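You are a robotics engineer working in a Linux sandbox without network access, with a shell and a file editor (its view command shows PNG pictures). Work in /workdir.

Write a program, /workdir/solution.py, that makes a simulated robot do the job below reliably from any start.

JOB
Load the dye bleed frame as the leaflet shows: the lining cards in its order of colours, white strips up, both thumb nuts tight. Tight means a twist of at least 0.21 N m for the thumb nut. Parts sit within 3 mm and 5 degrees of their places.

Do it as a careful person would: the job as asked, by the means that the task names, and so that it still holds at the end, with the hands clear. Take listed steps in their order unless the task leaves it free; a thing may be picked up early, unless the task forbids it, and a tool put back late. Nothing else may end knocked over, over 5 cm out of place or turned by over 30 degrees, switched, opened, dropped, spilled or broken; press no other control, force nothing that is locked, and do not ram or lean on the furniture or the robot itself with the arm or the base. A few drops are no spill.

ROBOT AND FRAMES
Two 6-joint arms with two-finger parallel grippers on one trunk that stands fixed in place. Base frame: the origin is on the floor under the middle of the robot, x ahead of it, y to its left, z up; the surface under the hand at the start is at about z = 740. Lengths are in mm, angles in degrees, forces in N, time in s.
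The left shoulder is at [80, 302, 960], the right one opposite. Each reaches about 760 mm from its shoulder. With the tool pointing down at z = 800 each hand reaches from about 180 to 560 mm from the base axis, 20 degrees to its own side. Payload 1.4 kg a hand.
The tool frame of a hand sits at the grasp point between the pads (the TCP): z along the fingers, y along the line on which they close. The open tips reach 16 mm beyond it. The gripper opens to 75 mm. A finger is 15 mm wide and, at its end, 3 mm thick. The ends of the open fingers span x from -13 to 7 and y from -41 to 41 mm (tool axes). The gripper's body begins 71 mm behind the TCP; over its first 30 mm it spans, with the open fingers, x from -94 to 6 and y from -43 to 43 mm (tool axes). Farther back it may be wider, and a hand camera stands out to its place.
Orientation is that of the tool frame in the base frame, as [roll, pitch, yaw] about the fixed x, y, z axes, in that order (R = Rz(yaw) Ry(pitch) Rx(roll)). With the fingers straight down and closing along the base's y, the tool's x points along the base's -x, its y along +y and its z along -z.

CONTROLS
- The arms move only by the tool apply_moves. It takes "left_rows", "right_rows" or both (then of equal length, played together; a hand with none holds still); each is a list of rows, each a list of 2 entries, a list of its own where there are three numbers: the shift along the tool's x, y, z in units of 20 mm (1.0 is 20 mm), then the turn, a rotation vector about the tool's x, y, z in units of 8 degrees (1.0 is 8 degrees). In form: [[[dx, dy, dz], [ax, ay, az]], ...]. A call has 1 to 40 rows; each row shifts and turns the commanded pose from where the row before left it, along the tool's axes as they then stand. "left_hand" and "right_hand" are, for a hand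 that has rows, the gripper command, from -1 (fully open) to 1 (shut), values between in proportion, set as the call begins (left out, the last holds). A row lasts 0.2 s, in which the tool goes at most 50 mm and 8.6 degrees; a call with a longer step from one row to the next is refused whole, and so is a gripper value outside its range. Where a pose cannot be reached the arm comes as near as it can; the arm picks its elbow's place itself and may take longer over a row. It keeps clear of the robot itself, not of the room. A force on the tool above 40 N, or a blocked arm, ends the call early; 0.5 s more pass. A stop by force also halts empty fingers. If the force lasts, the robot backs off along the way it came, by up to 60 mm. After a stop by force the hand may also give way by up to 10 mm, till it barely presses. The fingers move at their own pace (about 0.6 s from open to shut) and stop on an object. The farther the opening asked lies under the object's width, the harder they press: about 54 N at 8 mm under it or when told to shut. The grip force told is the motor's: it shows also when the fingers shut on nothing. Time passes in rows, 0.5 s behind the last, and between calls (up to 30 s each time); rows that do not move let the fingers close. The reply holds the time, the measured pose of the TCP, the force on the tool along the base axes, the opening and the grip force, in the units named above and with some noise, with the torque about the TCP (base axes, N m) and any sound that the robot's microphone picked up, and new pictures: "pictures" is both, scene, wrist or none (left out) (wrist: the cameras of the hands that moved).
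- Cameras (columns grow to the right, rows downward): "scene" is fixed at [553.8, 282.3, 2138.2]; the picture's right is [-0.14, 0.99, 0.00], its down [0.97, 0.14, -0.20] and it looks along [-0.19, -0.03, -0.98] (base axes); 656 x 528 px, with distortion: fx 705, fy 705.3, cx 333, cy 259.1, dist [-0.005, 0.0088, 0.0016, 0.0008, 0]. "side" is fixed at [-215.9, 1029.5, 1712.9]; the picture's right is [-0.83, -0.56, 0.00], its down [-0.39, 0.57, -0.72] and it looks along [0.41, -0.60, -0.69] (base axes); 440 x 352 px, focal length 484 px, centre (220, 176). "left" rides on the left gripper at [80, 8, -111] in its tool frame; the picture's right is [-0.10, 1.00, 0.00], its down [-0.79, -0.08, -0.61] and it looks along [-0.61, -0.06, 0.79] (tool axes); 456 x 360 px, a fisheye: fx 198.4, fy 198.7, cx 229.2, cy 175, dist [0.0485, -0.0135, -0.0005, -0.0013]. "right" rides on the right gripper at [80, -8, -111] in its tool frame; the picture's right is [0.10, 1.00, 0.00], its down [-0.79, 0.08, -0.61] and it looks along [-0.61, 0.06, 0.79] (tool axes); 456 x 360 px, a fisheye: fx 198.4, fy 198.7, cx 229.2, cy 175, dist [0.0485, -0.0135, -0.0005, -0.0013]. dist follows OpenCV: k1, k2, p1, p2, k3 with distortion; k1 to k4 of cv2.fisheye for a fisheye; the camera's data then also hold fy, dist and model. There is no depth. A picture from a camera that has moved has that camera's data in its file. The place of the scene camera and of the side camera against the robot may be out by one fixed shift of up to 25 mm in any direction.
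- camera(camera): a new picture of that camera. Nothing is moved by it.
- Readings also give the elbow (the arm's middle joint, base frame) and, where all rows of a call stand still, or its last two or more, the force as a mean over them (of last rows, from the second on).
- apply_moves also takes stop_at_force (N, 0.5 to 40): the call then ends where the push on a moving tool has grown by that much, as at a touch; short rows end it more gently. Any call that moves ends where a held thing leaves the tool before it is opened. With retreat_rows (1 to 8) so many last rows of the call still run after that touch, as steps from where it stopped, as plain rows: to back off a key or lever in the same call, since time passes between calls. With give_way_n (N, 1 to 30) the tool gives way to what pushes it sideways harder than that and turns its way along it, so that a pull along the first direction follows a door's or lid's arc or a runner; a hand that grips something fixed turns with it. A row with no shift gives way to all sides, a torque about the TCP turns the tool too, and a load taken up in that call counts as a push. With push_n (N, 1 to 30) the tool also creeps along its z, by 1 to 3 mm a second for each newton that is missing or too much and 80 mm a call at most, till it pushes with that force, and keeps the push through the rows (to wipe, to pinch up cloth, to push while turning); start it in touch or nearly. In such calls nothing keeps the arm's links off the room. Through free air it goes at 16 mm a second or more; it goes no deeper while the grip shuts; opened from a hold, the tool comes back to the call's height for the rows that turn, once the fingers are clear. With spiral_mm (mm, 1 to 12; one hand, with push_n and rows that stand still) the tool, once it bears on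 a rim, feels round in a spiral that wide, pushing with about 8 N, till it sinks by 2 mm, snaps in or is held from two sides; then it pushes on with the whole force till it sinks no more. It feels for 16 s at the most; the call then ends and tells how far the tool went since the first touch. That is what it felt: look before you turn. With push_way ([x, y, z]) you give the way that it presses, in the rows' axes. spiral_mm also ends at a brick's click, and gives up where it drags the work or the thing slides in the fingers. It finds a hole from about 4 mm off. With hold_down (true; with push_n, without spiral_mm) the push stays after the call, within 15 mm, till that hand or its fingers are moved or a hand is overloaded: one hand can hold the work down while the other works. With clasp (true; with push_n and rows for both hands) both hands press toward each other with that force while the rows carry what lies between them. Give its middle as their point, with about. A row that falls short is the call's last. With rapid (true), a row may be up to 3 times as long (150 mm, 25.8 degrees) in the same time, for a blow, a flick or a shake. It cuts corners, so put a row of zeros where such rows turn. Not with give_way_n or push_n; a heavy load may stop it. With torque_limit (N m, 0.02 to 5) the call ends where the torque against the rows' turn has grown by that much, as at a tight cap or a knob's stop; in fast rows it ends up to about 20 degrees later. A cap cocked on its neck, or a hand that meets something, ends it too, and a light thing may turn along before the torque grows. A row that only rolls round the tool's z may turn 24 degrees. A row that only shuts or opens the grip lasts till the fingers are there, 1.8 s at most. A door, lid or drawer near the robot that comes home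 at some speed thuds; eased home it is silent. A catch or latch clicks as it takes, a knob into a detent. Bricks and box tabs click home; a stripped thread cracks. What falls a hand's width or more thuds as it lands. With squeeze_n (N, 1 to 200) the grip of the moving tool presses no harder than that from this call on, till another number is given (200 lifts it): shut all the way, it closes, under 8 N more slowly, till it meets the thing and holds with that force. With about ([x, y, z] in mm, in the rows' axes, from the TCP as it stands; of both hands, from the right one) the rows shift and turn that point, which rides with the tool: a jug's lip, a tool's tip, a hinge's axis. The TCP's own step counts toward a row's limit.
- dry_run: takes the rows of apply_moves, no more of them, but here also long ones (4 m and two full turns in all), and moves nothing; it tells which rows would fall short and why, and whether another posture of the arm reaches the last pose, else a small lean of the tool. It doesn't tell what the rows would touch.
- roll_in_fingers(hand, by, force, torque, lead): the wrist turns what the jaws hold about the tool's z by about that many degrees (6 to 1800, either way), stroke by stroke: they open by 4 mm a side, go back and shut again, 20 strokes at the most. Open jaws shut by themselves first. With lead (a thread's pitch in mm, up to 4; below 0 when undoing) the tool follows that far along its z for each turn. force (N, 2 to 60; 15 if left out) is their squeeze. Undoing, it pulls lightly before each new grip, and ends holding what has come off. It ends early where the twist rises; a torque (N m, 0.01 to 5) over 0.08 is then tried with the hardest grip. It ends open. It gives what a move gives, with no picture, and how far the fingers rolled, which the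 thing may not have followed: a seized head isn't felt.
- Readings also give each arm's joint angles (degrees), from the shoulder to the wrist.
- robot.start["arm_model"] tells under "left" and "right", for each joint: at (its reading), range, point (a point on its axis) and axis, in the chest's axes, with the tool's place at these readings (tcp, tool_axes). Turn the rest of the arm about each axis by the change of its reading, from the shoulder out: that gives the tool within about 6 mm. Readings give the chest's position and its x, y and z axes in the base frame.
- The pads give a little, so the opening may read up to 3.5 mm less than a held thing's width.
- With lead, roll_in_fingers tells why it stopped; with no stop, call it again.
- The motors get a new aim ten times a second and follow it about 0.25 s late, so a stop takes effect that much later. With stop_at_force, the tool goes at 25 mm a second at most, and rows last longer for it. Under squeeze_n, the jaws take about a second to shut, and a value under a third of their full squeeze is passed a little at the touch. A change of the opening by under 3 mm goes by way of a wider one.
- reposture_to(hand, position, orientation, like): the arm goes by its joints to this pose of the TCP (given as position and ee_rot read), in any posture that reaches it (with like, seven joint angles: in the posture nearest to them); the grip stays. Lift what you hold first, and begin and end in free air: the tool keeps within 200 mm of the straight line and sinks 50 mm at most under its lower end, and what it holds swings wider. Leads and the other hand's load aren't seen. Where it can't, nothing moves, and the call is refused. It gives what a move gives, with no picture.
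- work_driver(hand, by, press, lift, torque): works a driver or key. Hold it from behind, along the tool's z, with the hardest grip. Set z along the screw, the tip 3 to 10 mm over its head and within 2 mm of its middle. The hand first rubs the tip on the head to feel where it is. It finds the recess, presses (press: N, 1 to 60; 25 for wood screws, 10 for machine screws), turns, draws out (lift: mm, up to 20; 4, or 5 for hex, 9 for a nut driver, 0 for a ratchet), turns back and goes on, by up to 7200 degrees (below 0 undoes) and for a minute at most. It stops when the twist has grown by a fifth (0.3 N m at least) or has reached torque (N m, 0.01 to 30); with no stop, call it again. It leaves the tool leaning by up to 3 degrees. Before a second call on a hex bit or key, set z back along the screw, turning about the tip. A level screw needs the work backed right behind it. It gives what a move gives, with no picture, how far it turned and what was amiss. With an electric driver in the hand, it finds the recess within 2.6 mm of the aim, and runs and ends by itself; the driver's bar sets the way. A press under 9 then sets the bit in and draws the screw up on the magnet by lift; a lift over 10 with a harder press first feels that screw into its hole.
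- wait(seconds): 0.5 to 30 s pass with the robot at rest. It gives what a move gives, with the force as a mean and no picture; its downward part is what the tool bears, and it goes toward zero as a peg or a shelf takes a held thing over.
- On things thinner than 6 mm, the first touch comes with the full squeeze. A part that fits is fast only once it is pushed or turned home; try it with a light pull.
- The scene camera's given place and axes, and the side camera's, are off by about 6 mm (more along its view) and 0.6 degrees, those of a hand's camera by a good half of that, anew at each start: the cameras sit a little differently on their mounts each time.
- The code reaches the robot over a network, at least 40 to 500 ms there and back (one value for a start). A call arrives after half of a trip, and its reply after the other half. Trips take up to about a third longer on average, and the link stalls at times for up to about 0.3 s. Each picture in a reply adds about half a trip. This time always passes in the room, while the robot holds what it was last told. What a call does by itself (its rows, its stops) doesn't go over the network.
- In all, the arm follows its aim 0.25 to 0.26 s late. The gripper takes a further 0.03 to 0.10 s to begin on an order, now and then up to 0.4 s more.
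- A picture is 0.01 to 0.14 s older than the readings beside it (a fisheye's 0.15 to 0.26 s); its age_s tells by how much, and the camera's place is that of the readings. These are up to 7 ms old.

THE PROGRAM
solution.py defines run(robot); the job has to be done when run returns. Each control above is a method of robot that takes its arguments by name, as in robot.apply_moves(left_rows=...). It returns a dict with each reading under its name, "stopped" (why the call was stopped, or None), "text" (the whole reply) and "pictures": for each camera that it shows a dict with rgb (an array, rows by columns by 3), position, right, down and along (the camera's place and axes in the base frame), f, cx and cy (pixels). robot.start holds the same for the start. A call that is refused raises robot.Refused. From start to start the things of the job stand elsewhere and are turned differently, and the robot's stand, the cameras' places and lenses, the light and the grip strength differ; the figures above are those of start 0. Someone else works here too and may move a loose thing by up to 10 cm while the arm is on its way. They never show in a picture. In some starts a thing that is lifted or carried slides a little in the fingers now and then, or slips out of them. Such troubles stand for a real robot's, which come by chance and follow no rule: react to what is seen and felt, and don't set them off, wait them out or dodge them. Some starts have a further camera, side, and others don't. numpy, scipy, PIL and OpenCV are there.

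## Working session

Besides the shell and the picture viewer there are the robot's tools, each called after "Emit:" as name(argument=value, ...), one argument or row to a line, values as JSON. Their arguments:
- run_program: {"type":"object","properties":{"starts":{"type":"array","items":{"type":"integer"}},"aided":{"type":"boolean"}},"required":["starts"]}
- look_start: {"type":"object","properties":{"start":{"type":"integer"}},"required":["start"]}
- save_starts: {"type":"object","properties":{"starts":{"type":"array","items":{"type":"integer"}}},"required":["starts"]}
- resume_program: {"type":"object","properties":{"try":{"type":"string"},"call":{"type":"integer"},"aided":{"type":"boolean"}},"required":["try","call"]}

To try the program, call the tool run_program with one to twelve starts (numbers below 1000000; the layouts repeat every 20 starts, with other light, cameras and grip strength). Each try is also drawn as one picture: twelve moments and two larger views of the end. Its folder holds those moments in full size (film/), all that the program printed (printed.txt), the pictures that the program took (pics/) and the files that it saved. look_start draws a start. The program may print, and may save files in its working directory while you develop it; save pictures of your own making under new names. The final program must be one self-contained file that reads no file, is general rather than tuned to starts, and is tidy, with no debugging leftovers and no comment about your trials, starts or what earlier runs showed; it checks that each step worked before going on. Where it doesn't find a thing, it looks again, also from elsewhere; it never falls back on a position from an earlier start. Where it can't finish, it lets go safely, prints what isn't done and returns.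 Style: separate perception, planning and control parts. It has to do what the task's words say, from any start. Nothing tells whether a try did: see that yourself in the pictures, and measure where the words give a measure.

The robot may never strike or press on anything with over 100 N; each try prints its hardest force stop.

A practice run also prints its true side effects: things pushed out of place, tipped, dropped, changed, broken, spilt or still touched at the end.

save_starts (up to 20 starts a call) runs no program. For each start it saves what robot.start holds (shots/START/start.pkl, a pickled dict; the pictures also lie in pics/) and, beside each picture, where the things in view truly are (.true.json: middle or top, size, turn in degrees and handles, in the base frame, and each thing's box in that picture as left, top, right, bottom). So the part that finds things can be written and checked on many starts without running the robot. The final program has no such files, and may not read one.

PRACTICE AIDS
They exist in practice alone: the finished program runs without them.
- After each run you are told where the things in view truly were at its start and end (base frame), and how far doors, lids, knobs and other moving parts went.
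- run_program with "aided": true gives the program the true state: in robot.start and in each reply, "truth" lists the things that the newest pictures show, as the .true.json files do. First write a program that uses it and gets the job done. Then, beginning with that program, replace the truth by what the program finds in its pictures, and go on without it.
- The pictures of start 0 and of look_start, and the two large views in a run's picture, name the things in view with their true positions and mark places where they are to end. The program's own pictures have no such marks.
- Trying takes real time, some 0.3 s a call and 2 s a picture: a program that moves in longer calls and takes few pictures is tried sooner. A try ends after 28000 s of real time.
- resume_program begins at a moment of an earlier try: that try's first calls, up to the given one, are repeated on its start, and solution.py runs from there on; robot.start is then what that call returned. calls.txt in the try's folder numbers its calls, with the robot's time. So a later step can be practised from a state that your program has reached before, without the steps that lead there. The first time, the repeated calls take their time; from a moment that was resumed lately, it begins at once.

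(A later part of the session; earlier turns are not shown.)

Emit:
run_program(
  starts=[2003,2005,2007,2012,3000,3014,3016,3018],
  aided=true,
)

```text
start 2003: the program ran to its end; ended at 2321 s after 885 calls; force stops 0; side effects: none; picture: runs/027_start2003/film.png
truly, at the start (base frame, mm): frame base middle [516.0, 321.0, 783.0], turned 104.0 degrees; red lining card middle [477.0, -133.0, 753.0], turned -93.0 degrees; acrylic plate middle [367.0, 543.0, 755.0], turned -103.0 degrees; green lining card middle [384.0, -17.0, 753.0], turned -93.0 degrees; acrylic plate middle [392.0, 650.0, 755.0], turned -103.0 degrees; yellow lining card middle [484.0, -23.0, 753.0], turned -93.0 degrees; acrylic plate middle [465.0, 520.0, 755.0], turned -103.0 degrees; acrylic plate middle [562.0, 498.0, 755.0], turned -103.0 degrees; purple lining card middle [377.0, -127.0, 753.0], turned -93.0 degrees; guide pin middle [400.0, 331.0, 774.0], turned -89.0 degrees; guide pin middle [401.0, 287.0, 774.0], turned -89.0 degrees; guide pin middle [401.0, 243.0, 774.0], turned -89.0 degrees; acrylic plate middle [490.0, 627.0, 755.0], turned -103.0 degrees; guide pin middle [402.0, 199.0, 774.0], turned -89.0 degrees; brass washer middle [354.0, 294.0, 753.0], turned -89.0 degrees; brass washer middle [355.0, 234.0, 753.0], turned -89.0 degrees
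truly, at the end (base frame, mm): frame base middle [516.0, 321.0, 783.0], turned 104.0 degrees; red lining card middle [477.0, -133.0, 753.0], turned -93.0 degrees; acrylic plate middle [367.0, 543.0, 755.0], turned -103.0 degrees; green lining card middle [384.0, -17.0, 753.0], turned -93.0 degrees; acrylic plate middle [392.0, 650.0, 755.0], turned -103.0 degrees; yellow lining card middle [484.0, -23.0, 753.0], turned -93.0 degrees; acrylic plate middle [465.0, 520.0, 755.0], turned -103.0 degrees; acrylic plate middle [562.0, 498.0, 755.0], turned -103.0 degrees; purple lining card middle [377.0, -127.0, 753.0], turned -93.0 degrees; guide pin middle [578.0, 354.0, 755.0], turned -79.0 degrees; guide pin middle [475.0, 339.0, 774.0], turned -136.0 degrees; guide pin middle [544.0, 356.0, 774.0], turned -107.0 degrees; acrylic plate middle [490.0, 627.0, 755.0], turned -103.0 degrees; guide pin middle [498.0, 290.0, 788.0], turned -3.0 degrees; brass washer middle [354.0, 294.0, 753.0], turned -89.0 degrees; brass washer middle [355.0, 234.0, 753.0], turned -89.0 degrees
Trouble: dropped on purpose.
Trouble: the fingers missed the fallen pin.
Trouble: dropped on purpose.
Trouble: the fallen pin is not where it was.
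Trouble: no pin is to be seen.
Trouble: no pin is to be seen.
Trouble: no pin is to be seen.
Trouble: no pin is to be seen.
Trouble: no pin is to be seen.
Trouble: no pin is to be seen.
Trouble: no pin is to be seen.
Trouble: the fallen pin is not where it was.
Trouble: the fallen pin is not where it was.
Trouble: no pin is to be seen.

start 2005: the program ran to its end; ended at 1708 s after 731 calls; force stops 0; side effects: none; picture: runs/027_start2005/film.png
truly, at the start (base frame, mm): frame base middle [473.0, 126.0, 783.0], turned -91.0 degrees; red lining card middle [378.0, -199.0, 753.0], turned -96.0 degrees; acrylic plate middle [305.0, 395.0, 755.0], turned -95.0 degrees; green lining card middle [291.0, -79.0, 753.0], turned -96.0 degrees; acrylic plate middle [315.0, 505.0, 755.0], turned -95.0 degrees; yellow lining card middle [390.0, -90.0, 753.0], turned -96.0 degrees; acrylic plate middle [404.0, 386.0, 755.0], turned -95.0 degrees; acrylic plate middle [504.0, 377.0, 755.0], turned -95.0 degrees; purple lining card middle [278.0, -188.0, 753.0], turned -96.0 degrees; guide pin middle [302.0, 250.0, 774.0], turned -89.0 degrees; guide pin middle [303.0, 206.0, 774.0], turned -89.0 degrees; guide pin middle [304.0, 162.0, 774.0], turned -89.0 degrees; acrylic plate middle [414.0, 496.0, 755.0], turned -95.0 degrees; guide pin middle [305.0, 118.0, 774.0], turned -89.0 degrees; brass washer middle [256.0, 213.0, 753.0], turned -89.0 degrees; brass washer middle [257.0, 153.0, 753.0], turned -89.0 degrees
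truly, at the end (base frame, mm): frame base middle [473.0, 126.0, 783.0], turned -91.0 degrees; red lining card middle [378.0, -199.0, 753.0], turned -96.0 degrees; acrylic plate middle [305.0, 395.0, 755.0], turned -95.0 degrees; green lining card middle [291.0, -79.0, 753.0], turned -96.0 degrees; acrylic plate middle [315.0, 505.0, 755.0], turned -95.0 degrees; yellow lining card middle [390.0, -90.0, 753.0], turned -96.0 degrees; acrylic plate middle [404.0, 386.0, 755.0], turned -95.0 degrees; acrylic plate middle [504.0, 377.0, 755.0], turned -95.0 degrees; purple lining card middle [278.0, -188.0, 753.0], turned -96.0 degrees; guide pin middle [438.0, 153.0, 774.0], turned 74.0 degrees; guide pin middle [489.0, 110.0, 788.0], turned 177.0 degrees; guide pin middle [508.0, 152.0, 774.0], turned -136.0 degrees; acrylic plate middle [414.0, 496.0, 755.0], turned -95.0 degrees; guide pin middle [438.0, 100.0, 774.0], turned 33.0 degrees; brass washer middle [256.0, 213.0, 753.0], turned -89.0 degrees; brass washer middle [257.0, 153.0, 753.0], turned -89.0 degrees
Trouble: dropped on purpose.
Trouble: the pin is not where it was.
Trouble: dropped on purpose.
Trouble: dropped on purpose.
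Trouble: the fallen pin is not where it was.
Trouble: the fallen pin cannot be gripped.
Trouble: the fallen pin is not where it was.
Trouble: the fallen pin is not where it was.
Trouble: the fingers missed the fallen pin.
Trouble: the fallen pin is not where it was.
Trouble: no pin is to be seen.
Trouble: no pin is to be seen.
Trouble: the fallen pin cannot be gripped.
Not done: step 4, the pin; step 5, the plate; step 6, the red card; step 7, the plate; step 8, the green card; step 9, the plate; step 10, the yellow card; step 11, the plate; step 12, the purple card; step 13, the plate; step 14, the top plate; step 15, the washer; step 16, the washer; step 17, the thumb nut; step 18, the thumb nut; the check of the first thumb nut

start 2007: the program ran to its end; ended at 1900 s after 778 calls; force stops 0; side effects: none; picture: runs/027_start2007/film.png
truly, at the start (base frame, mm): frame base middle [601.0, 268.0, 783.0], turned 83.0 degrees; red lining card middle [479.0, -111.0, 753.0], turned -94.0 degrees; acrylic plate middle [413.0, 523.0, 755.0], turned -102.0 degrees; green lining card middle [387.0, 6.0, 753.0], turned -94.0 degrees; acrylic plate middle [435.0, 630.0, 755.0], turned -102.0 degrees; yellow lining card middle [487.0, -1.0, 753.0], turned -94.0 degrees; acrylic plate middle [511.0, 502.0, 755.0], turned -102.0 degrees; acrylic plate middle [609.0, 482.0, 755.0], turned -102.0 degrees; purple lining card middle [379.0, -103.0, 753.0], turned -94.0 degrees; guide pin middle [470.0, 278.0, 774.0], turned -87.0 degrees; guide pin middle [472.0, 234.0, 774.0], turned -87.0 degrees; guide pin middle [475.0, 190.0, 774.0], turned -87.0 degrees; acrylic plate middle [533.0, 610.0, 755.0], turned -102.0 degrees; guide pin middle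 [477.0, 146.0, 774.0], turned -87.0 degrees; brass washer middle [425.0, 239.0, 753.0], turned -87.0 degrees; brass washer middle [428.0, 179.0, 753.0], turned -87.0 degrees
truly, at the end (base frame, mm): frame base middle [601.0, 268.0, 783.0], turned 83.0 degrees; red lining card middle [479.0, -111.0, 753.0], turned -94.0 degrees; acrylic plate middle [413.0, 523.0, 755.0], turned -102.0 degrees; green lining card middle [387.0, 6.0, 753.0], turned -94.0 degrees; acrylic plate middle [435.0, 630.0, 755.0], turned -102.0 degrees; yellow lining card middle [487.0, -1.0, 753.0], turned -94.0 degrees; acrylic plate middle [511.0, 502.0, 755.0], turned -102.0 degrees; acrylic plate middle [609.0, 482.0, 755.0], turned -102.0 degrees; purple lining card middle [379.0, -103.0, 753.0], turned -94.0 degrees; guide pin middle [569.0, 300.0, 774.0], turned 4.0 degrees; guide pin middle [589.0, 279.0, 763.0], turned -78.0 degrees; guide pin middle [639.0, 291.0, 774.0], turned -22.0 degrees; acrylic plate middle [533.0, 610.0, 755.0], turned -102.0 degrees; guide pin middle [563.0, 246.0, 774.0], turned -77.0 degrees; brass washer middle [425.0, 239.0, 753.0], turned -87.0 degrees; brass washer middle [428.0, 179.0, 753.0], turned -87.0 degrees
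Trouble: dropped on purpose.
Trouble: the fallen pin is not where it was.
Trouble: dropped on purpose.
Trouble: the fallen pin cannot be gripped.
Trouble: the fallen pin is not where it was.
Trouble: no pin is to be seen.
Trouble: no pin is to be seen.
Trouble: no pin is to be seen.
Trouble: the fallen pin cannot be gripped.
Trouble: no pin is to be seen.
Trouble: no pin is to be seen.
Trouble: the fingers missed the fallen pin.
Trouble: no pin is to be seen.
Trouble: no pin is to be seen.

start 2012: the program ran to its end; ended at 1476 s after 622 calls; force stops 0; side effects: none; picture: runs/027_start2012/film.png
truly, at the start (base frame, mm): frame base middle [550.0, 184.0, 783.0], turned 46.0 degrees; red lining card middle [477.0, -94.0, 753.0], turned -93.0 degrees; acrylic plate middle [365.0, 481.0, 755.0], turned -77.0 degrees; green lining card middle [383.0, 21.0, 753.0], turned -93.0 degrees; acrylic plate middle [340.0, 588.0, 755.0], turned -77.0 degrees; yellow lining card middle [482.0, 16.0, 753.0], turned -93.0 degrees; acrylic plate middle [462.0, 504.0, 755.0], turned -77.0 degrees; acrylic plate middle [560.0, 526.0, 755.0], turned -77.0 degrees; purple lining card middle [377.0, -89.0, 753.0], turned -93.0 degrees; guide pin middle [404.0, 298.0, 774.0], turned -90.0 degrees; guide pin middle [404.0, 254.0, 774.0], turned -90.0 degrees; guide pin middle [403.0, 210.0, 774.0], turned -90.0 degrees; acrylic plate middle [438.0, 611.0, 755.0], turned -77.0 degrees; guide pin middle [403.0, 166.0, 774.0], turned -90.0 degrees; brass washer middle [357.0, 262.0, 753.0], turned -90.0 degrees; brass washer middle [356.0, 202.0, 753.0], turned -90.0 degrees
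truly, at the end (base frame, mm): frame base middle [550.0, 184.0, 783.0], turned 46.0 degrees; red lining card middle [477.0, -94.0, 753.0], turned -93.0 degrees; acrylic plate middle [365.0, 481.0, 755.0], turned -77.0 degrees; green lining card middle [383.0, 21.0, 753.0], turned -93.0 degrees; acrylic plate middle [340.0, 588.0, 755.0], turned -77.0 degrees; yellow lining card middle [482.0, 16.0, 753.0], turned -93.0 degrees; acrylic plate middle [462.0, 504.0, 755.0], turned -77.0 degrees; acrylic plate middle [560.0, 526.0, 755.0], turned -77.0 degrees; purple lining card middle [377.0, -89.0, 753.0], turned -93.0 degrees; guide pin middle [543.0, 228.0, 774.0], turned -30.0 degrees; guide pin middle [506.0, 188.0, 774.0], turned 27.0 degrees; guide pin middle [593.0, 179.0, 774.0], turned -74.0 degrees; acrylic plate middle [438.0, 611.0, 755.0], turned -77.0 degrees; guide pin middle [562.0, 186.0, 763.0], turned -144.0 degrees; brass washer middle [356.0, 261.0, 753.0], turned -90.0 degrees; brass washer middle [356.0, 202.0, 753.0], turned -90.0 degrees
Trouble: dropped on purpose.
Trouble: the pin is not where it was.
Trouble: dropped on purpose.
Trouble: the fingers missed the pin.
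Trouble: the fingers missed the pin.
Trouble: the pin is not where it was.
Trouble: the fallen pin cannot be gripped.
Trouble: the fallen pin cannot be gripped.
Trouble: the fallen pin cannot be gripped.
Trouble: the fallen pin cannot be gripped.
Trouble: the fallen pin cannot be gripped.
Trouble: the fingers missed the fallen pin (by its ends).
Trouble: the fallen pin is not where it was.
Trouble: no pin is to be seen.

start 3000: the program ran to its end; ended at 2105 s after 777 calls; force stops 0; side effects: none; picture: runs/027_start3000/film.png
truly, at the start (base frame, mm): frame base middle [487.0, 319.0, 783.0], turned -13.0 degrees; red lining card middle [415.0, -114.0, 753.0], turned -87.0 degrees; acrylic plate middle [337.0, 471.0, 755.0], turned -69.0 degrees; green lining card middle [309.0, -9.0, 753.0], turned -87.0 degrees; acrylic plate middle [298.0, 573.0, 755.0], turned -69.0 degrees; yellow lining card middle [409.0, -4.0, 753.0], turned -87.0 degrees; acrylic plate middle [431.0, 506.0, 755.0], turned -69.0 degrees; acrylic plate middle [524.0, 541.0, 755.0], turned -69.0 degrees; purple lining card middle [315.0, -119.0, 753.0], turned -87.0 degrees; guide pin middle [322.0, 250.0, 774.0], turned -93.0 degrees; guide pin middle [320.0, 206.0, 774.0], turned -93.0 degrees; guide pin middle [317.0, 162.0, 774.0], turned -93.0 degrees; acrylic plate middle [392.0, 609.0, 755.0], turned -69.0 degrees; guide pin middle [314.0, 118.0, 774.0], turned -93.0 degrees; brass washer middle [273.0, 217.0, 753.0], turned -93.0 degrees; brass washer middle [270.0, 157.0, 753.0], turned -93.0 degrees
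truly, at the end (base frame, mm): frame base middle [487.0, 319.0, 783.0], turned -13.0 degrees; red lining card middle [415.0, -114.0, 753.0], turned -87.0 degrees; acrylic plate middle [337.0, 470.0, 755.0], turned -69.0 degrees; green lining card middle [309.0, -9.0, 753.0], turned -87.0 degrees; acrylic plate middle [298.0, 573.0, 755.0], turned -69.0 degrees; yellow lining card middle [409.0, -4.0, 753.0], turned -87.0 degrees; acrylic plate middle [431.0, 506.0, 755.0], turned -69.0 degrees; acrylic plate middle [524.0, 541.0, 755.0], turned -69.0 degrees; purple lining card middle [315.0, -119.0, 753.0], turned -87.0 degrees; guide pin middle [453.0, 291.0, 774.0], turned 121.0 degrees; guide pin middle [469.0, 359.0, 774.0], turned 104.0 degrees; guide pin middle [508.0, 331.0, 788.0], turned 95.0 degrees; acrylic plate middle [392.0, 609.0, 755.0], turned -69.0 degrees; guide pin middle [505.0, 278.0, 774.0], turned 122.0 degrees; brass washer middle [273.0, 217.0, 753.0], turned -94.0 degrees; brass washer middle [270.0, 157.0, 753.0], turned -93.0 degrees
Trouble: dropped on purpose.
Trouble: the pin does not go in as it was held.
Trouble: dropped on purpose.
Trouble: dropped on purpose.
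Trouble: no pin is to be seen.
Trouble: the fallen pin cannot be gripped.
Trouble: no pin is to be seen.
Trouble: no pin is to be seen.
Trouble: no pin is to be seen.
Trouble: no pin is to be seen.
Trouble: no pin is to be seen.
Trouble: no pin is to be seen.
Trouble: no pin is to be seen.
Not done: step 4, the pin; step 5, the plate; step 6, the red card; step 7, the plate; step 8, the green card; step 9, the plate; step 10, the yellow card; step 11, the plate; step 12, the purple card; step 13, the plate; step 14, the top plate; step 15, the washer; step 16, the washer; step 17, the thumb nut; step 18, the thumb nut; the check of the first thumb nut

start 3014: the program ran to its end; ended at 1593 s after 693 calls; force stops 0; side effects: none; picture: runs/027_start3014/film.png
truly, at the start (base frame, mm): frame base middle [452.0, 313.0, 783.0], turned 100.0 degrees; red lining card middle [417.0, -81.0, 753.0], turned -89.0 degrees; acrylic plate middle [289.0, 525.0, 755.0], turned -99.0 degrees; green lining card middle [314.0, 27.0, 753.0], turned -89.0 degrees; acrylic plate middle [306.0, 634.0, 755.0], turned -99.0 degrees; yellow lining card middle [414.0, 29.0, 753.0], turned -89.0 degrees; acrylic plate middle [388.0, 510.0, 755.0], turned -99.0 degrees; acrylic plate middle [487.0, 494.0, 755.0], turned -99.0 degrees; purple lining card middle [317.0, -83.0, 753.0], turned -89.0 degrees; guide pin middle [341.0, 315.0, 774.0], turned -89.0 degrees; guide pin middle [342.0, 271.0, 774.0], turned -89.0 degrees; guide pin middle [343.0, 227.0, 774.0], turned -89.0 degrees; acrylic plate middle [405.0, 618.0, 755.0], turned -99.0 degrees; guide pin middle [344.0, 183.0, 774.0], turned -89.0 degrees; brass washer middle [295.0, 278.0, 753.0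], turned -89.0 degrees; brass washer middle [296.0, 218.0, 753.0], turned -89.0 degrees
truly, at the end (base frame, mm): frame base middle [452.0, 313.0, 783.0], turned 100.0 degrees; red lining card middle [399.0, -89.0, 753.0], turned -90.0 degrees; acrylic plate middle [289.0, 525.0, 755.0], turned -99.0 degrees; green lining card middle [301.0, 21.0, 753.0], turned -91.0 degrees; acrylic plate middle [306.0, 634.0, 755.0], turned -99.0 degrees; yellow lining card middle [399.0, 20.0, 753.0], turned -90.0 degrees; acrylic plate middle [388.0, 510.0, 755.0], turned -99.0 degrees; acrylic plate middle [487.0, 494.0, 755.0], turned -99.0 degrees; purple lining card middle [299.0, -88.0, 753.0], turned -90.0 degrees; guide pin middle [412.0, 334.0, 774.0], turned 146.0 degrees; guide pin middle [491.0, 293.0, 774.0], turned -7.0 degrees; guide pin middle [482.0, 346.0, 774.0], turned -170.0 degrees; acrylic plate middle [405.0, 618.0, 755.0], turned -99.0 degrees; guide pin middle [422.0, 281.0, 774.0], turned 124.0 degrees; brass washer middle [295.0, 278.0, 753.0], turned -89.0 degrees; brass washer middle [296.0, 218.0, 753.0], turned -89.0 degrees
Trouble: dropped on purpose.
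Trouble: the fallen pin (by its ends) is not where it was.
Trouble: the fingers missed the fallen pin.
Trouble: the fingers missed the fallen pin (by its ends).
Trouble: the fallen pin cannot be gripped.
Trouble: the fingers missed the fallen pin.
Trouble: the fallen pin cannot be gripped.
Trouble: dropped on purpose.
Trouble: the pin does not go in as it was held.
Trouble: dropped on purpose.
Trouble: the pin does not go in as it was held.
Trouble: the pin does not go in as it was held.
Trouble: the fingers missed the fallen pin.

start 3016: the program ran to its end; ended at 1968 s after 702 calls; force stops 0; side effects: none; picture: runs/027_start3016/film.png
truly, at the start (base frame, mm): frame base middle [542.0, 142.0, 783.0], turned 74.0 degrees; red lining card middle [473.0, -180.0, 753.0], turned -94.0 degrees; acrylic plate middle [393.0, 436.0, 755.0], turned -90.0 degrees; green lining card middle [380.0, -64.0, 753.0], turned -94.0 degrees; acrylic plate middle [394.0, 546.0, 755.0], turned -90.0 degrees; yellow lining card middle [480.0, -71.0, 753.0], turned -94.0 degrees; acrylic plate middle [493.0, 435.0, 755.0], turned -90.0 degrees; acrylic plate middle [593.0, 435.0, 755.0], turned -90.0 degrees; purple lining card middle [373.0, -174.0, 753.0], turned -94.0 degrees; guide pin middle [390.0, 243.0, 774.0], turned -74.0 degrees; guide pin middle [402.0, 200.0, 774.0], turned -74.0 degrees; guide pin middle [414.0, 158.0, 774.0], turned -74.0 degrees; acrylic plate middle [494.0, 545.0, 755.0], turned -90.0 degrees; guide pin middle [426.0, 116.0, 774.0], turned -74.0 degrees; brass washer middle [355.0, 195.0, 753.0], turned -74.0 degrees; brass washer middle [371.0, 138.0, 753.0], turned -74.0 degrees
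truly, at the end (base frame, mm): frame base middle [542.0, 142.0, 783.0], turned 74.0 degrees; red lining card middle [473.0, -180.0, 753.0], turned -94.0 degrees; acrylic plate middle [393.0, 436.0, 755.0], turned -90.0 degrees; green lining card middle [380.0, -64.0, 753.0], turned -94.0 degrees; acrylic plate middle [394.0, 546.0, 755.0], turned -90.0 degrees; yellow lining card middle [480.0, -71.0, 753.0], turned -94.0 degrees; acrylic plate middle [493.0, 435.0, 755.0], turned -90.0 degrees; acrylic plate middle [593.0, 435.0, 755.0], turned -90.0 degrees; purple lining card middle [373.0, -174.0, 753.0], turned -94.0 degrees; guide pin middle [516.0, 178.0, 774.0], turned -1.0 degrees; guide pin middle [583.0, 159.0, 774.0], turned -2.0 degrees; guide pin middle [510.0, 131.0, 788.0], turned -45.0 degrees; acrylic plate middle [494.0, 545.0, 755.0], turned -90.0 degrees; guide pin middle [552.0, 120.0, 788.0], turned -48.0 degrees; brass washer middle [355.0, 195.0, 753.0], turned -74.0 degrees; brass washer middle [371.0, 138.0, 753.0], turned -74.0 degrees
Trouble: dropped on purpose.
Trouble: dropped on purpose.
Trouble: the fingers missed the fallen pin.
Trouble: dropped on purpose.
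Trouble: no pin is to be seen.
Trouble: no pin is to be seen.
Trouble: the fingers missed the fallen pin.
Trouble: the fallen pin is not where it was.
Trouble: no pin is to be seen.
Trouble: the fingers missed the fallen pin.
Trouble: no pin is to be seen.
Trouble: the fallen pin is not where it was.
Trouble: the fallen pin is not where it was.
Not done: step 4, the pin; step 5, the plate; step 6, the red card; step 7, the plate; step 8, the green card; step 9, the plate; step 10, the yellow card; step 11, the plate; step 12, the purple card; step 13, the plate; step 14, the top plate; step 15, the washer; step 16, the washer; step 17, the thumb nut; step 18, the thumb nut; the check of the first thumb nut

start 3018: the program ran to its end; ended at 1584 s after 644 calls; force stops 0; side effects: none; picture: runs/027_start3018/film.png
truly, at the start (base frame, mm): frame base middle [469.0, -211.0, 783.0], turned -97.0 degrees; red lining card middle [441.0, -621.0, 753.0], turned -80.0 degrees; acrylic plate middle [299.0, -36.0, 755.0], turned -88.0 degrees; green lining card middle [323.0, -530.0, 753.0], turned -80.0 degrees; acrylic plate middle [295.0, 74.0, 755.0], turned -88.0 degrees; yellow lining card middle [422.0, -513.0, 753.0], turned -80.0 degrees; acrylic plate middle [399.0, -33.0, 755.0], turned -88.0 degrees; acrylic plate middle [498.0, -30.0, 755.0], turned -88.0 degrees; purple lining card middle [342.0, -638.0, 753.0], turned -80.0 degrees; guide pin middle [325.0, -225.0, 774.0], turned -95.0 degrees; guide pin middle [321.0, -269.0, 774.0], turned -95.0 degrees; guide pin middle [317.0, -313.0, 774.0], turned -95.0 degrees; acrylic plate middle [395.0, 77.0, 755.0], turned -88.0 degrees; guide pin middle [314.0, -357.0, 774.0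], turned -95.0 degrees; brass washer middle [275.0, -257.0, 753.0], turned -95.0 degrees; brass washer middle [270.0, -317.0, 753.0], turned -95.0 degrees
truly, at the end (base frame, mm): frame base middle [469.0, -211.0, 783.0], turned -97.0 degrees; red lining card middle [441.0, -621.0, 753.0], turned -80.0 degrees; acrylic plate middle [299.0, -36.0, 755.0], turned -88.0 degrees; green lining card middle [323.0, -530.0, 753.0], turned -80.0 degrees; acrylic plate middle [295.0, 74.0, 755.0], turned -88.0 degrees; yellow lining card middle [422.0, -513.0, 753.0], turned -80.0 degrees; acrylic plate middle [399.0, -33.0, 755.0], turned -88.0 degrees; acrylic plate middle [498.0, -30.0, 755.0], turned -88.0 degrees; purple lining card middle [342.0, -638.0, 753.0], turned -80.0 degrees; guide pin middle [431.0, -233.0, 774.0], turned -99.0 degrees; guide pin middle [507.0, -188.0, 774.0], turned -52.0 degrees; guide pin middle [438.0, -180.0, 774.0], turned 4.0 degrees; acrylic plate middle [395.0, 77.0, 755.0], turned -88.0 degrees; guide pin middle [460.0, -203.0, 763.0], turned -88.0 degrees; brass washer middle [274.0, -257.0, 753.0], turned -95.0 degrees; brass washer middle [270.0, -317.0, 753.0], turned -95.0 degrees
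Trouble: dropped on purpose.
Trouble: the fallen pin is not where it was.
Trouble: dropped on purpose.
Trouble: the fallen pin is not where it was.
Trouble: the fallen pin is not where it was.
Trouble: the fallen pin cannot be gripped.
Trouble: the fallen pin cannot be gripped.
Trouble: no pin is to be seen.
Trouble: no pin is to be seen.
Trouble: no pin is to be seen.
Trouble: the fallen pin cannot be gripped.
Trouble: no pin is to be seen.
Trouble: no pin is to be seen.
Not done: step 4, the pin; step 5, the plate; step 6, the red card; step 7, the plate; step 8, the green card; step 9, the plate; step 10, the yellow card; step 11, the plate; step 12, the purple card; step 13, the plate; step 14, the top plate; step 15, the washer; step 16, the washer; step 17, the thumb nut; step 18, the thumb nut; the check of the first thumb nut
```

```bash
cd /workdir; for f in runs/0{17,18,19,20,22,23,24,25,26,27}_*/out.txt; do n=$(grep -c "held .* sup" $f); k=$(grep -c "=== FILL" $f); s=$(grep -c "SLID" $f); if grep -q "TROUBLE.*\(left the\)" $f; then echo "## $f fills $k slid $s"; grep -B4 "TROUBLE.*\(left the\)" $f | grep -v "TEXT" | cut -c1-130; fi; done; ls runs | wc -l
```

```text
## runs/018_start15/out.txt fills 23 slid 1
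 751.2 #502     level washer [ 0.19  0.44 -0.62  0.12  0.12 -0.  ] sup 0.79 ev 29 z 11.4 v285
 753.4 #504     settle True [-0.57  0.08  0.01 -0.08  1.25 -0.44]
 757.4 #506   shut 25.4 tips [ 8.    8.06 10.67 10.72] [-0.6  0.1  2. ]
 759.7 #508     held washer [ 0.21 -0.1   0.26 -0.1  -0.13  0.  ] sup 0.94 ev 25 z 35.5 v286
 765.8 #510 !!! TROUBLE the washer has left the fingers
## runs/019_start0/out.txt fills 7 slid 1
 158.0 #81     settle True [ 0.19  0.09  0.16  0.09  0.25 -0.46]
 162.1 #83   shut 8.5 tips [51.59 51.47 53.35 53.23] [-0.8 -0.2  1. ]
 164.9 #85     held pin [ 1.26  0.74  0.09  1.09 -0.32 -0.  ] sup 1.00 ev 24 z 40.3 v029
 169.5 #87 !!! TROUBLE the left arm was stopped: stopped in row 1 (left hand): the held thing left the tool; the commanded pose is
## runs/019_start2/out.txt fills 5 slid 0
 209.4 #95     held pin [-0.24 -0.21 -0.03 -0.07  0.08  0.  ] sup 0.84 ev 15 z 51.6 v042
 209.4 #95       at [ 0.2 -1.2 52.3] T-est [ 0.5  0.2 -0.3] tilt 1/0
 209.4 #95  enter 18.0 tilt 0 drop 0.5 lean 4
 213.0 #97 !!! TROUBLE the left arm was stopped: stopped in row 1 (left hand): the held thing left the tool; the commanded pose is
--
 576.5 #352   CAUGHT 18.0 pin
 578.3 #353 !!! TROUBLE the pin does not go in
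 579.9 #354 put down left 25
 586.8 #356 !!! TROUBLE the left arm was stopped: stopped in row 1 (left hand): the held thing left the tool; the commanded pose i
## runs/022_start19/out.txt fills 23 slid 2
 146.1 #64     settle True [ 0.68 -0.46 -0.38 -0.02  0.32  0.07]
 150.5 #66   shut 8.6 tips [42.58 42.45 45.26 45.12] [-2.  -0.2  0. ]
 153.8 #68     held pin [-0.75  0.32  0.06  0.84  0.78 -0.  ] sup 1.00 ev 19 z 38.3 v025
 156.6 #69 !!! TROUBLE the left arm was stopped: stopped in row 9 (left hand): the held thing left the tool; the commanded pose is
## runs/022_start7/out.txt fills 27 slid 2
1313.8 #716     settle True [ 0.17  0.39 -1.16 -0.25  0.44 -0.32]
1319.4 #718   shut 56.3 tips [ 9.14  8.86 12.65 12.37] [-1.1 -0.9  0.8]
1322.5 #720     held purple card [ 0.2  -0.01 -0.18  0.31  0.02  0.06] sup 0.92 ev 54 z 36.2 v362
1327.8 #722 !!! TROUBLE the left arm was stopped: stopped in row 1 (left hand): the held thing left the tool; the commanded pose i
## runs/026_start2002/out.txt fills 9 slid 1
 208.9 #98     held pin [ 0.02  0.13  0.03  0.33  0.01 -0.  ] sup 0.91 ev 12 z 51.4 v043
 208.9 #98       at [ 1.2  1.6 53. ] T-est [-0.1 -0.3 -2. ] tilt 1/1
 208.9 #98  enter 18.0 tilt 0 drop 0.5 lean 5
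 211.6 #99 !!! TROUBLE the left arm was stopped: stopped in row 7 (left hand): the held thing left the tool; the commanded pose is
89
```

```bash
cd /workdir; for s in 2003 2005 2007 2012 3000 3014 3016 3018; do echo "#### $s"; grep "FILL [0-9]\|TROUBLE\|FORCE\|PUT\|DROP\|true pins\|pick \|from frame [a-z ]* 0" runs/027_start$s/out.txt | cut -c8-150 | awk '{k=$0; sub(/^ *#[0-9]+ /,"",k); if (k ~ /FILL|true pins/ && (k in seen)) next; seen[k]=1; print}' | grep -v "on purpose\|no pin is"| head -32 | sed 's/!!! TROUBLE/!/; s/  */ /g; s/\.0\b//g' | tr '\n' ';' | cut -c1-1500; echo; done
```

```text
#### 2003
#30 === FILL 0 pin;#30 pick left pin [409.44 291.56 744. ];#79 === FILL 1 pin;#79 pick left pin [409.77 334.13 744. ];#92 DROP at [535.06 342.65 794.2 ];#97 true pins [([571, 354, 757], -78, 116)];#144 pick left fallen pin [280.44 325.09 740. ];#155 ! the fingers missed the fallen pin;#203 pick left pin [410.24 247.54 744. ];#228 === FILL 2 pin;#274 pick left pin [412.68 200.1 744. ];#289 DROP at [509.21 295.06 788.62];#294 true pins [([578, 354, 755], -79, 112), ([498, 290, 788], -3, 0)];#345 pick left fallen pin [263.46 570.82 740. ];#347 ! the fallen pin is not where it was;#463 === FILL 3 pin;#739 pick left fallen pin [582.93 366.8 750.57];#744 ! the fallen pin is not where it was;#759 pick left fallen pin [583.23 366.47 750.57];#764 ! the fallen pin is not where it was;

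#### 2005
#24 === FILL 0 pin;#24 pick left pin [292.88 255.06 744. ];#47 === FILL 1 pin;#47 pick left pin [295.94 210.25 744. ];#61 DROP at [487.58 147.82 789.83];#66 true pins [([493, 145, 788], 178, 0)];#76 pick left pin [487.57 151.85 758. ];#79 ! the pin is not where it was;#92 pick left pin [294.73 167.27 744. ];#124 === FILL 2 pin;#124 pick left pin [299.38 122.17 744. ];#136 DROP at [349.27 110.66 795.44];#141 true pins [([493, 145, 788], 178, 0), ([366, 104, 745], 82, 90)];#155 pick left fallen pin [358.15 107.8 740. ];#168 PUT down left 25;#177 pick left fallen pin [269.88 601.23 740. ];#261 === FILL 3 pin;#261 pick left pin [488.09 151.25 758. ];#274 DROP at [488.93 114.47 790.04];#279 true pins [([489, 110, 788], 177, 0)];#320 ! the fallen pin is not where it was;#355 pick left fallen pin [590.62 338.45 740. ];#357 ! the fallen pin cannot be gripped;#404 ! the fallen pin is not where it was;#434 ! the fallen pin is not where it was;#484 pick right fallen pin [ 454.59 -459.02 740. ];#494 ! the fingers missed the fallen pin;#554 ! the fallen pin is not where it was;#717 pick left fallen pin [705.38 378.51 740. ];#717 ! the fallen pin cannot be gripped;#717 ! nothing helped;

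#### 2007
#24 === FILL 0 pin;#24 pick left pin [454.93 279.67 744. ];#63 === FILL 1 pin;#63 pick left pin [460.58 239.27 744. ];#77 DROP at [615.65 287.94 787.31];#82 true pins [([620, 285, 788], -22, 0)];#125 pick left pin [460.94 193.03 744. ];#160 === FILL 2 pin;#176 from frame pin 0 v089;#178 from frame pin 0 v091;#180 from frame pin 0 v093;#182 pick left fallen pin [580.63 284.33 758. ];#187 ! the fallen pin is not where it was;#190 true pins [([589, 279, 763], -78, 90)];#209 from frame pin 0 v113;#211 from frame pin 0 v115;#213 from frame pin 0 v117;#213 pick left pin [464.19 148.32 744. ];#228 DROP at [562.56 255.96 789.41];#233 true pins [([589, 279, 763], -78, 90), ([575, 251, 788], -100, 0)];#258 from frame pin 0 v140;#260 pick left fallen pin [579.57 283.84 758. ];#262 ! the fallen pin cannot be gripped;#287 from frame pin 0 v157;#289 from frame pin 0 v159;#291 from frame pin 0 v161;#291 pick left pin [563.92 253.9 758. ];#326 === FILL 3 pin;#328 pick left fallen pin [579.09 283.77 758. ];#333 ! the fallen pin is not where it was;#518 pick left fallen pin [717.12 32.02 740. ];#518 ! the fallen pin cannot be gripped;

#### 2012
#24 === FILL 0 pin;#24 pick left pin [389.8 296.22 744. ];#59 === FILL 1 pin;#59 pick left pin [392.93 255.12 744. ];#70 DROP at [403.81 252.84 858.88];#75 true pins [([412, 256, 788], -86, 0)];#87 pick left pin [388.67 252.47 744. ];#90 ! the pin is not where it was;#101 pick left pin [389.34 208.45 744. ];#140 === FILL 2 pin;#140 pick left pin [391.03 160.82 744. ];#153 DROP at [503.87 190.13 789.63];#158 true pins [([412, 256, 788], -86, 0), ([514, 195, 788], -42, 0)];#168 pick left pin [410.19 253.52 740. ];#177 ! the fingers missed the pin;#190 pick left pin [410.34 253.38 740. ];#200 ! the fingers missed the pin;#203 true pins [([377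, 259, 762], -97, 94), ([514, 195, 788], -42, 0)];#215 pick left fallen pin [363.55 258.19 756.05];#230 PUT down left 25;#237 pick left fallen pin [410.33 400.55 740. ];#265 === FILL 3 pin;#265 pick left pin [391.31 251.38 744. ];#268 ! the pin is not where it was;#271 true pins [([562, 186, 763], -144, 90)];#292 from frame pin 0 v141;#294 from frame pin 0 v143;#296 from frame pin 0 v145;#296 pick left fallen pin [552.82 186.95 758. ];#296 ! the fallen pin cannot be gripped;#317 from frame pin 0 v158;#319 from frame pin 0 v160;

#### 3000
#24 === FILL 0 pin;#24 pick left pin [321.57 249.56 744. ];#92 === FILL 1 pin;#92 pick left pin [316.26 205.14 744. ];#105 DROP at [473.01 351.79 790.04];#110 true pins [([518, 442, 745], -121, 90)];#122 pick left fallen pin [520.47 441.65 740. ];#135 PUT down left 25;#142 pick left fallen pin [409.86 221.27 740. ];#154 PUT down left 0;#162 ! the pin does not go in as it was held;#165 true pins [([393, 397, 770], -2, 0)];#177 pick left pin [394.6 396.6 740. ];#202 === FILL 2 pin;#202 pick left pin [315.1 161.82 744. ];#215 DROP at [503.19 287.45 789.74];#220 true pins [([504, 289, 788], 107, 0)];#267 pick left pin [311.83 117.97 744. ];#293 === FILL 3 pin;#302 pick left pin [503.4 286.49 758. ];#315 DROP at [506.7 328.51 790.03];#320 true pins [([508, 331, 788], 95, 0)];#418 pick left fallen pin [469.72 372.23 740. ];#420 ! the fallen pin cannot be gripped;#763 ! nothing helped;

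#### 3014
#24 === FILL 0 pin;#24 pick left pin [356.45 314.28 744. ];#65 === FILL 1 pin;#65 pick left pin [359.91 270.94 744. ];#79 DROP at [500.2 339.52 791.1 ];#84 true pins [([482, 338, 788], 176, 0)];#119 pick left fallen pin (by its ends) [ 324.11 -133.62 744. ];#126 ! the fallen pin (by its ends) is not where it was;#150 pick left fallen pin [298.62 -90.07 752.74];#164 ! the fingers missed the fallen pin;#180 pick left fallen pin (by its ends) [ 328.7 -118.16 752. ];#195 ! the fingers missed the fallen pin (by its ends);#224 pick left fallen pin [ 506.65 -119.11 744. ];#227 ! the fallen pin cannot be gripped;#249 pick right fallen pin [234.79 18.24 743.38];#261 ! the fingers missed the fallen pin;#285 pick left fallen pin [ 249.38 -122.9 744. ];#291 ! the fallen pin cannot be gripped;#312 pick left pin [358.68 226.41 744. ];#346 === FILL 2 pin;#346 pick left pin [360.79 180.16 744. ];#358 DROP at [420.13 250.91 788.02];#363 true pins [([544, 316, 745], -36, 90), ([386, 241, 747], -55, 86)];#377 pick left fallen pin [403.02 238.34 740. ];#391 PUT down left 25;#398 pick left fallen pin [409.81 421.04 740. ];#410 PUT down left 0;#417 ! the pin does not go in as it was held;#420 true pins [([544, 316, 745], -36, 90), ([377, 396, 770], 68, 0)];#440 pick left pin [394.67 397.47 740. ];#469 === FILL 3 pin;#471 pick left fallen pin [561.33 316.36 740. ];

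#### 3016
#24 === FILL 0 pin;#24 pick left pin [387.49 247.43 744. ];#59 === FILL 1 pin;#59 pick left pin [402.54 208.55 744. ];#72 DROP at [565.94 159.84 792.42];#77 true pins [([564, 153, 788], -31, 0)];#87 pick left pin [567.75 162.48 758. ];#129 === FILL 2 pin;#129 pick left pin [412.69 163.13 744. ];#142 DROP at [511.19 138.17 788.45];#147 true pins [([510, 131, 788], -45, 0)];#190 pick left fallen pin [271.17 208.82 740. ];#201 ! the fingers missed the fallen pin;#212 === FILL 3 pin;#212 pick left pin [425.29 120.89 744. ];#226 DROP at [555.7 128.26 795.97];#231 true pins [([510, 131, 788], -45, 0), ([552, 120, 788], -48, 0)];#374 pick left fallen pin [271.25 189.56 740. ];#385 ! the fingers missed the fallen pin;#433 pick left fallen pin [271.25 188.06 740. ];#440 ! the fallen pin is not where it was;#537 pick left fallen pin [271.25 239.44 740. ];#549 ! the fingers missed the fallen pin;#656 ! the fallen pin is not where it was;#688 ! the fallen pin is not where it was;#688 ! nothing helped;

#### 3018
#24 === FILL 0 pin;#24 pick right pin [ 308. -309.97 744. ];#58 === FILL 1 pin;#58 pick right pin [ 308.92 -352.31 744. ];#72 DROP at [ 498.18 -192.7 791.77];#77 true pins [([460, -203, 763], -88, 90)];#98 from frame pin 0 v045;#98 pick right fallen pin [ 457.13 -198.28 758. ];#101 ! the fallen pin is not where it was;#125 from frame pin 0 v063;#125 pick right pin [ 311.27 -266.18 744. ];#153 === FILL 2 pin;#153 pick right pin [ 318.89 -218.84 744. ];#165 DROP at [ 360. -221.14 785.95];#170 true pins [([366, -225, 770], -107, 0), ([460, -203, 763], -88, 90)];#203 from frame pin 0 v105;#203 pick right pin [ 362.1 -220.29 740. ];#231 === FILL 3 pin;#231 pick right fallen pin [ 456.99 -198.07 758. ];#233 ! the fallen pin is not where it was;#261 from frame pin 0 v136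;#261 pick right fallen pin [ 456.89 -198.08 758. ];#264 ! the fallen pin is not where it was;#296 pick right fallen pin [492.87 -73.07 743. ];#298 ! the fallen pin cannot be gripped;#339 pick right fallen pin [ 630.24 -447.71 740. ];#341 ! the fallen pin cannot be gripped;#526 pick right fallen pin [ 494.68 -141.09 740. ];#526 ! the fallen pin cannot be gripped;#629 ! nothing helped;
```

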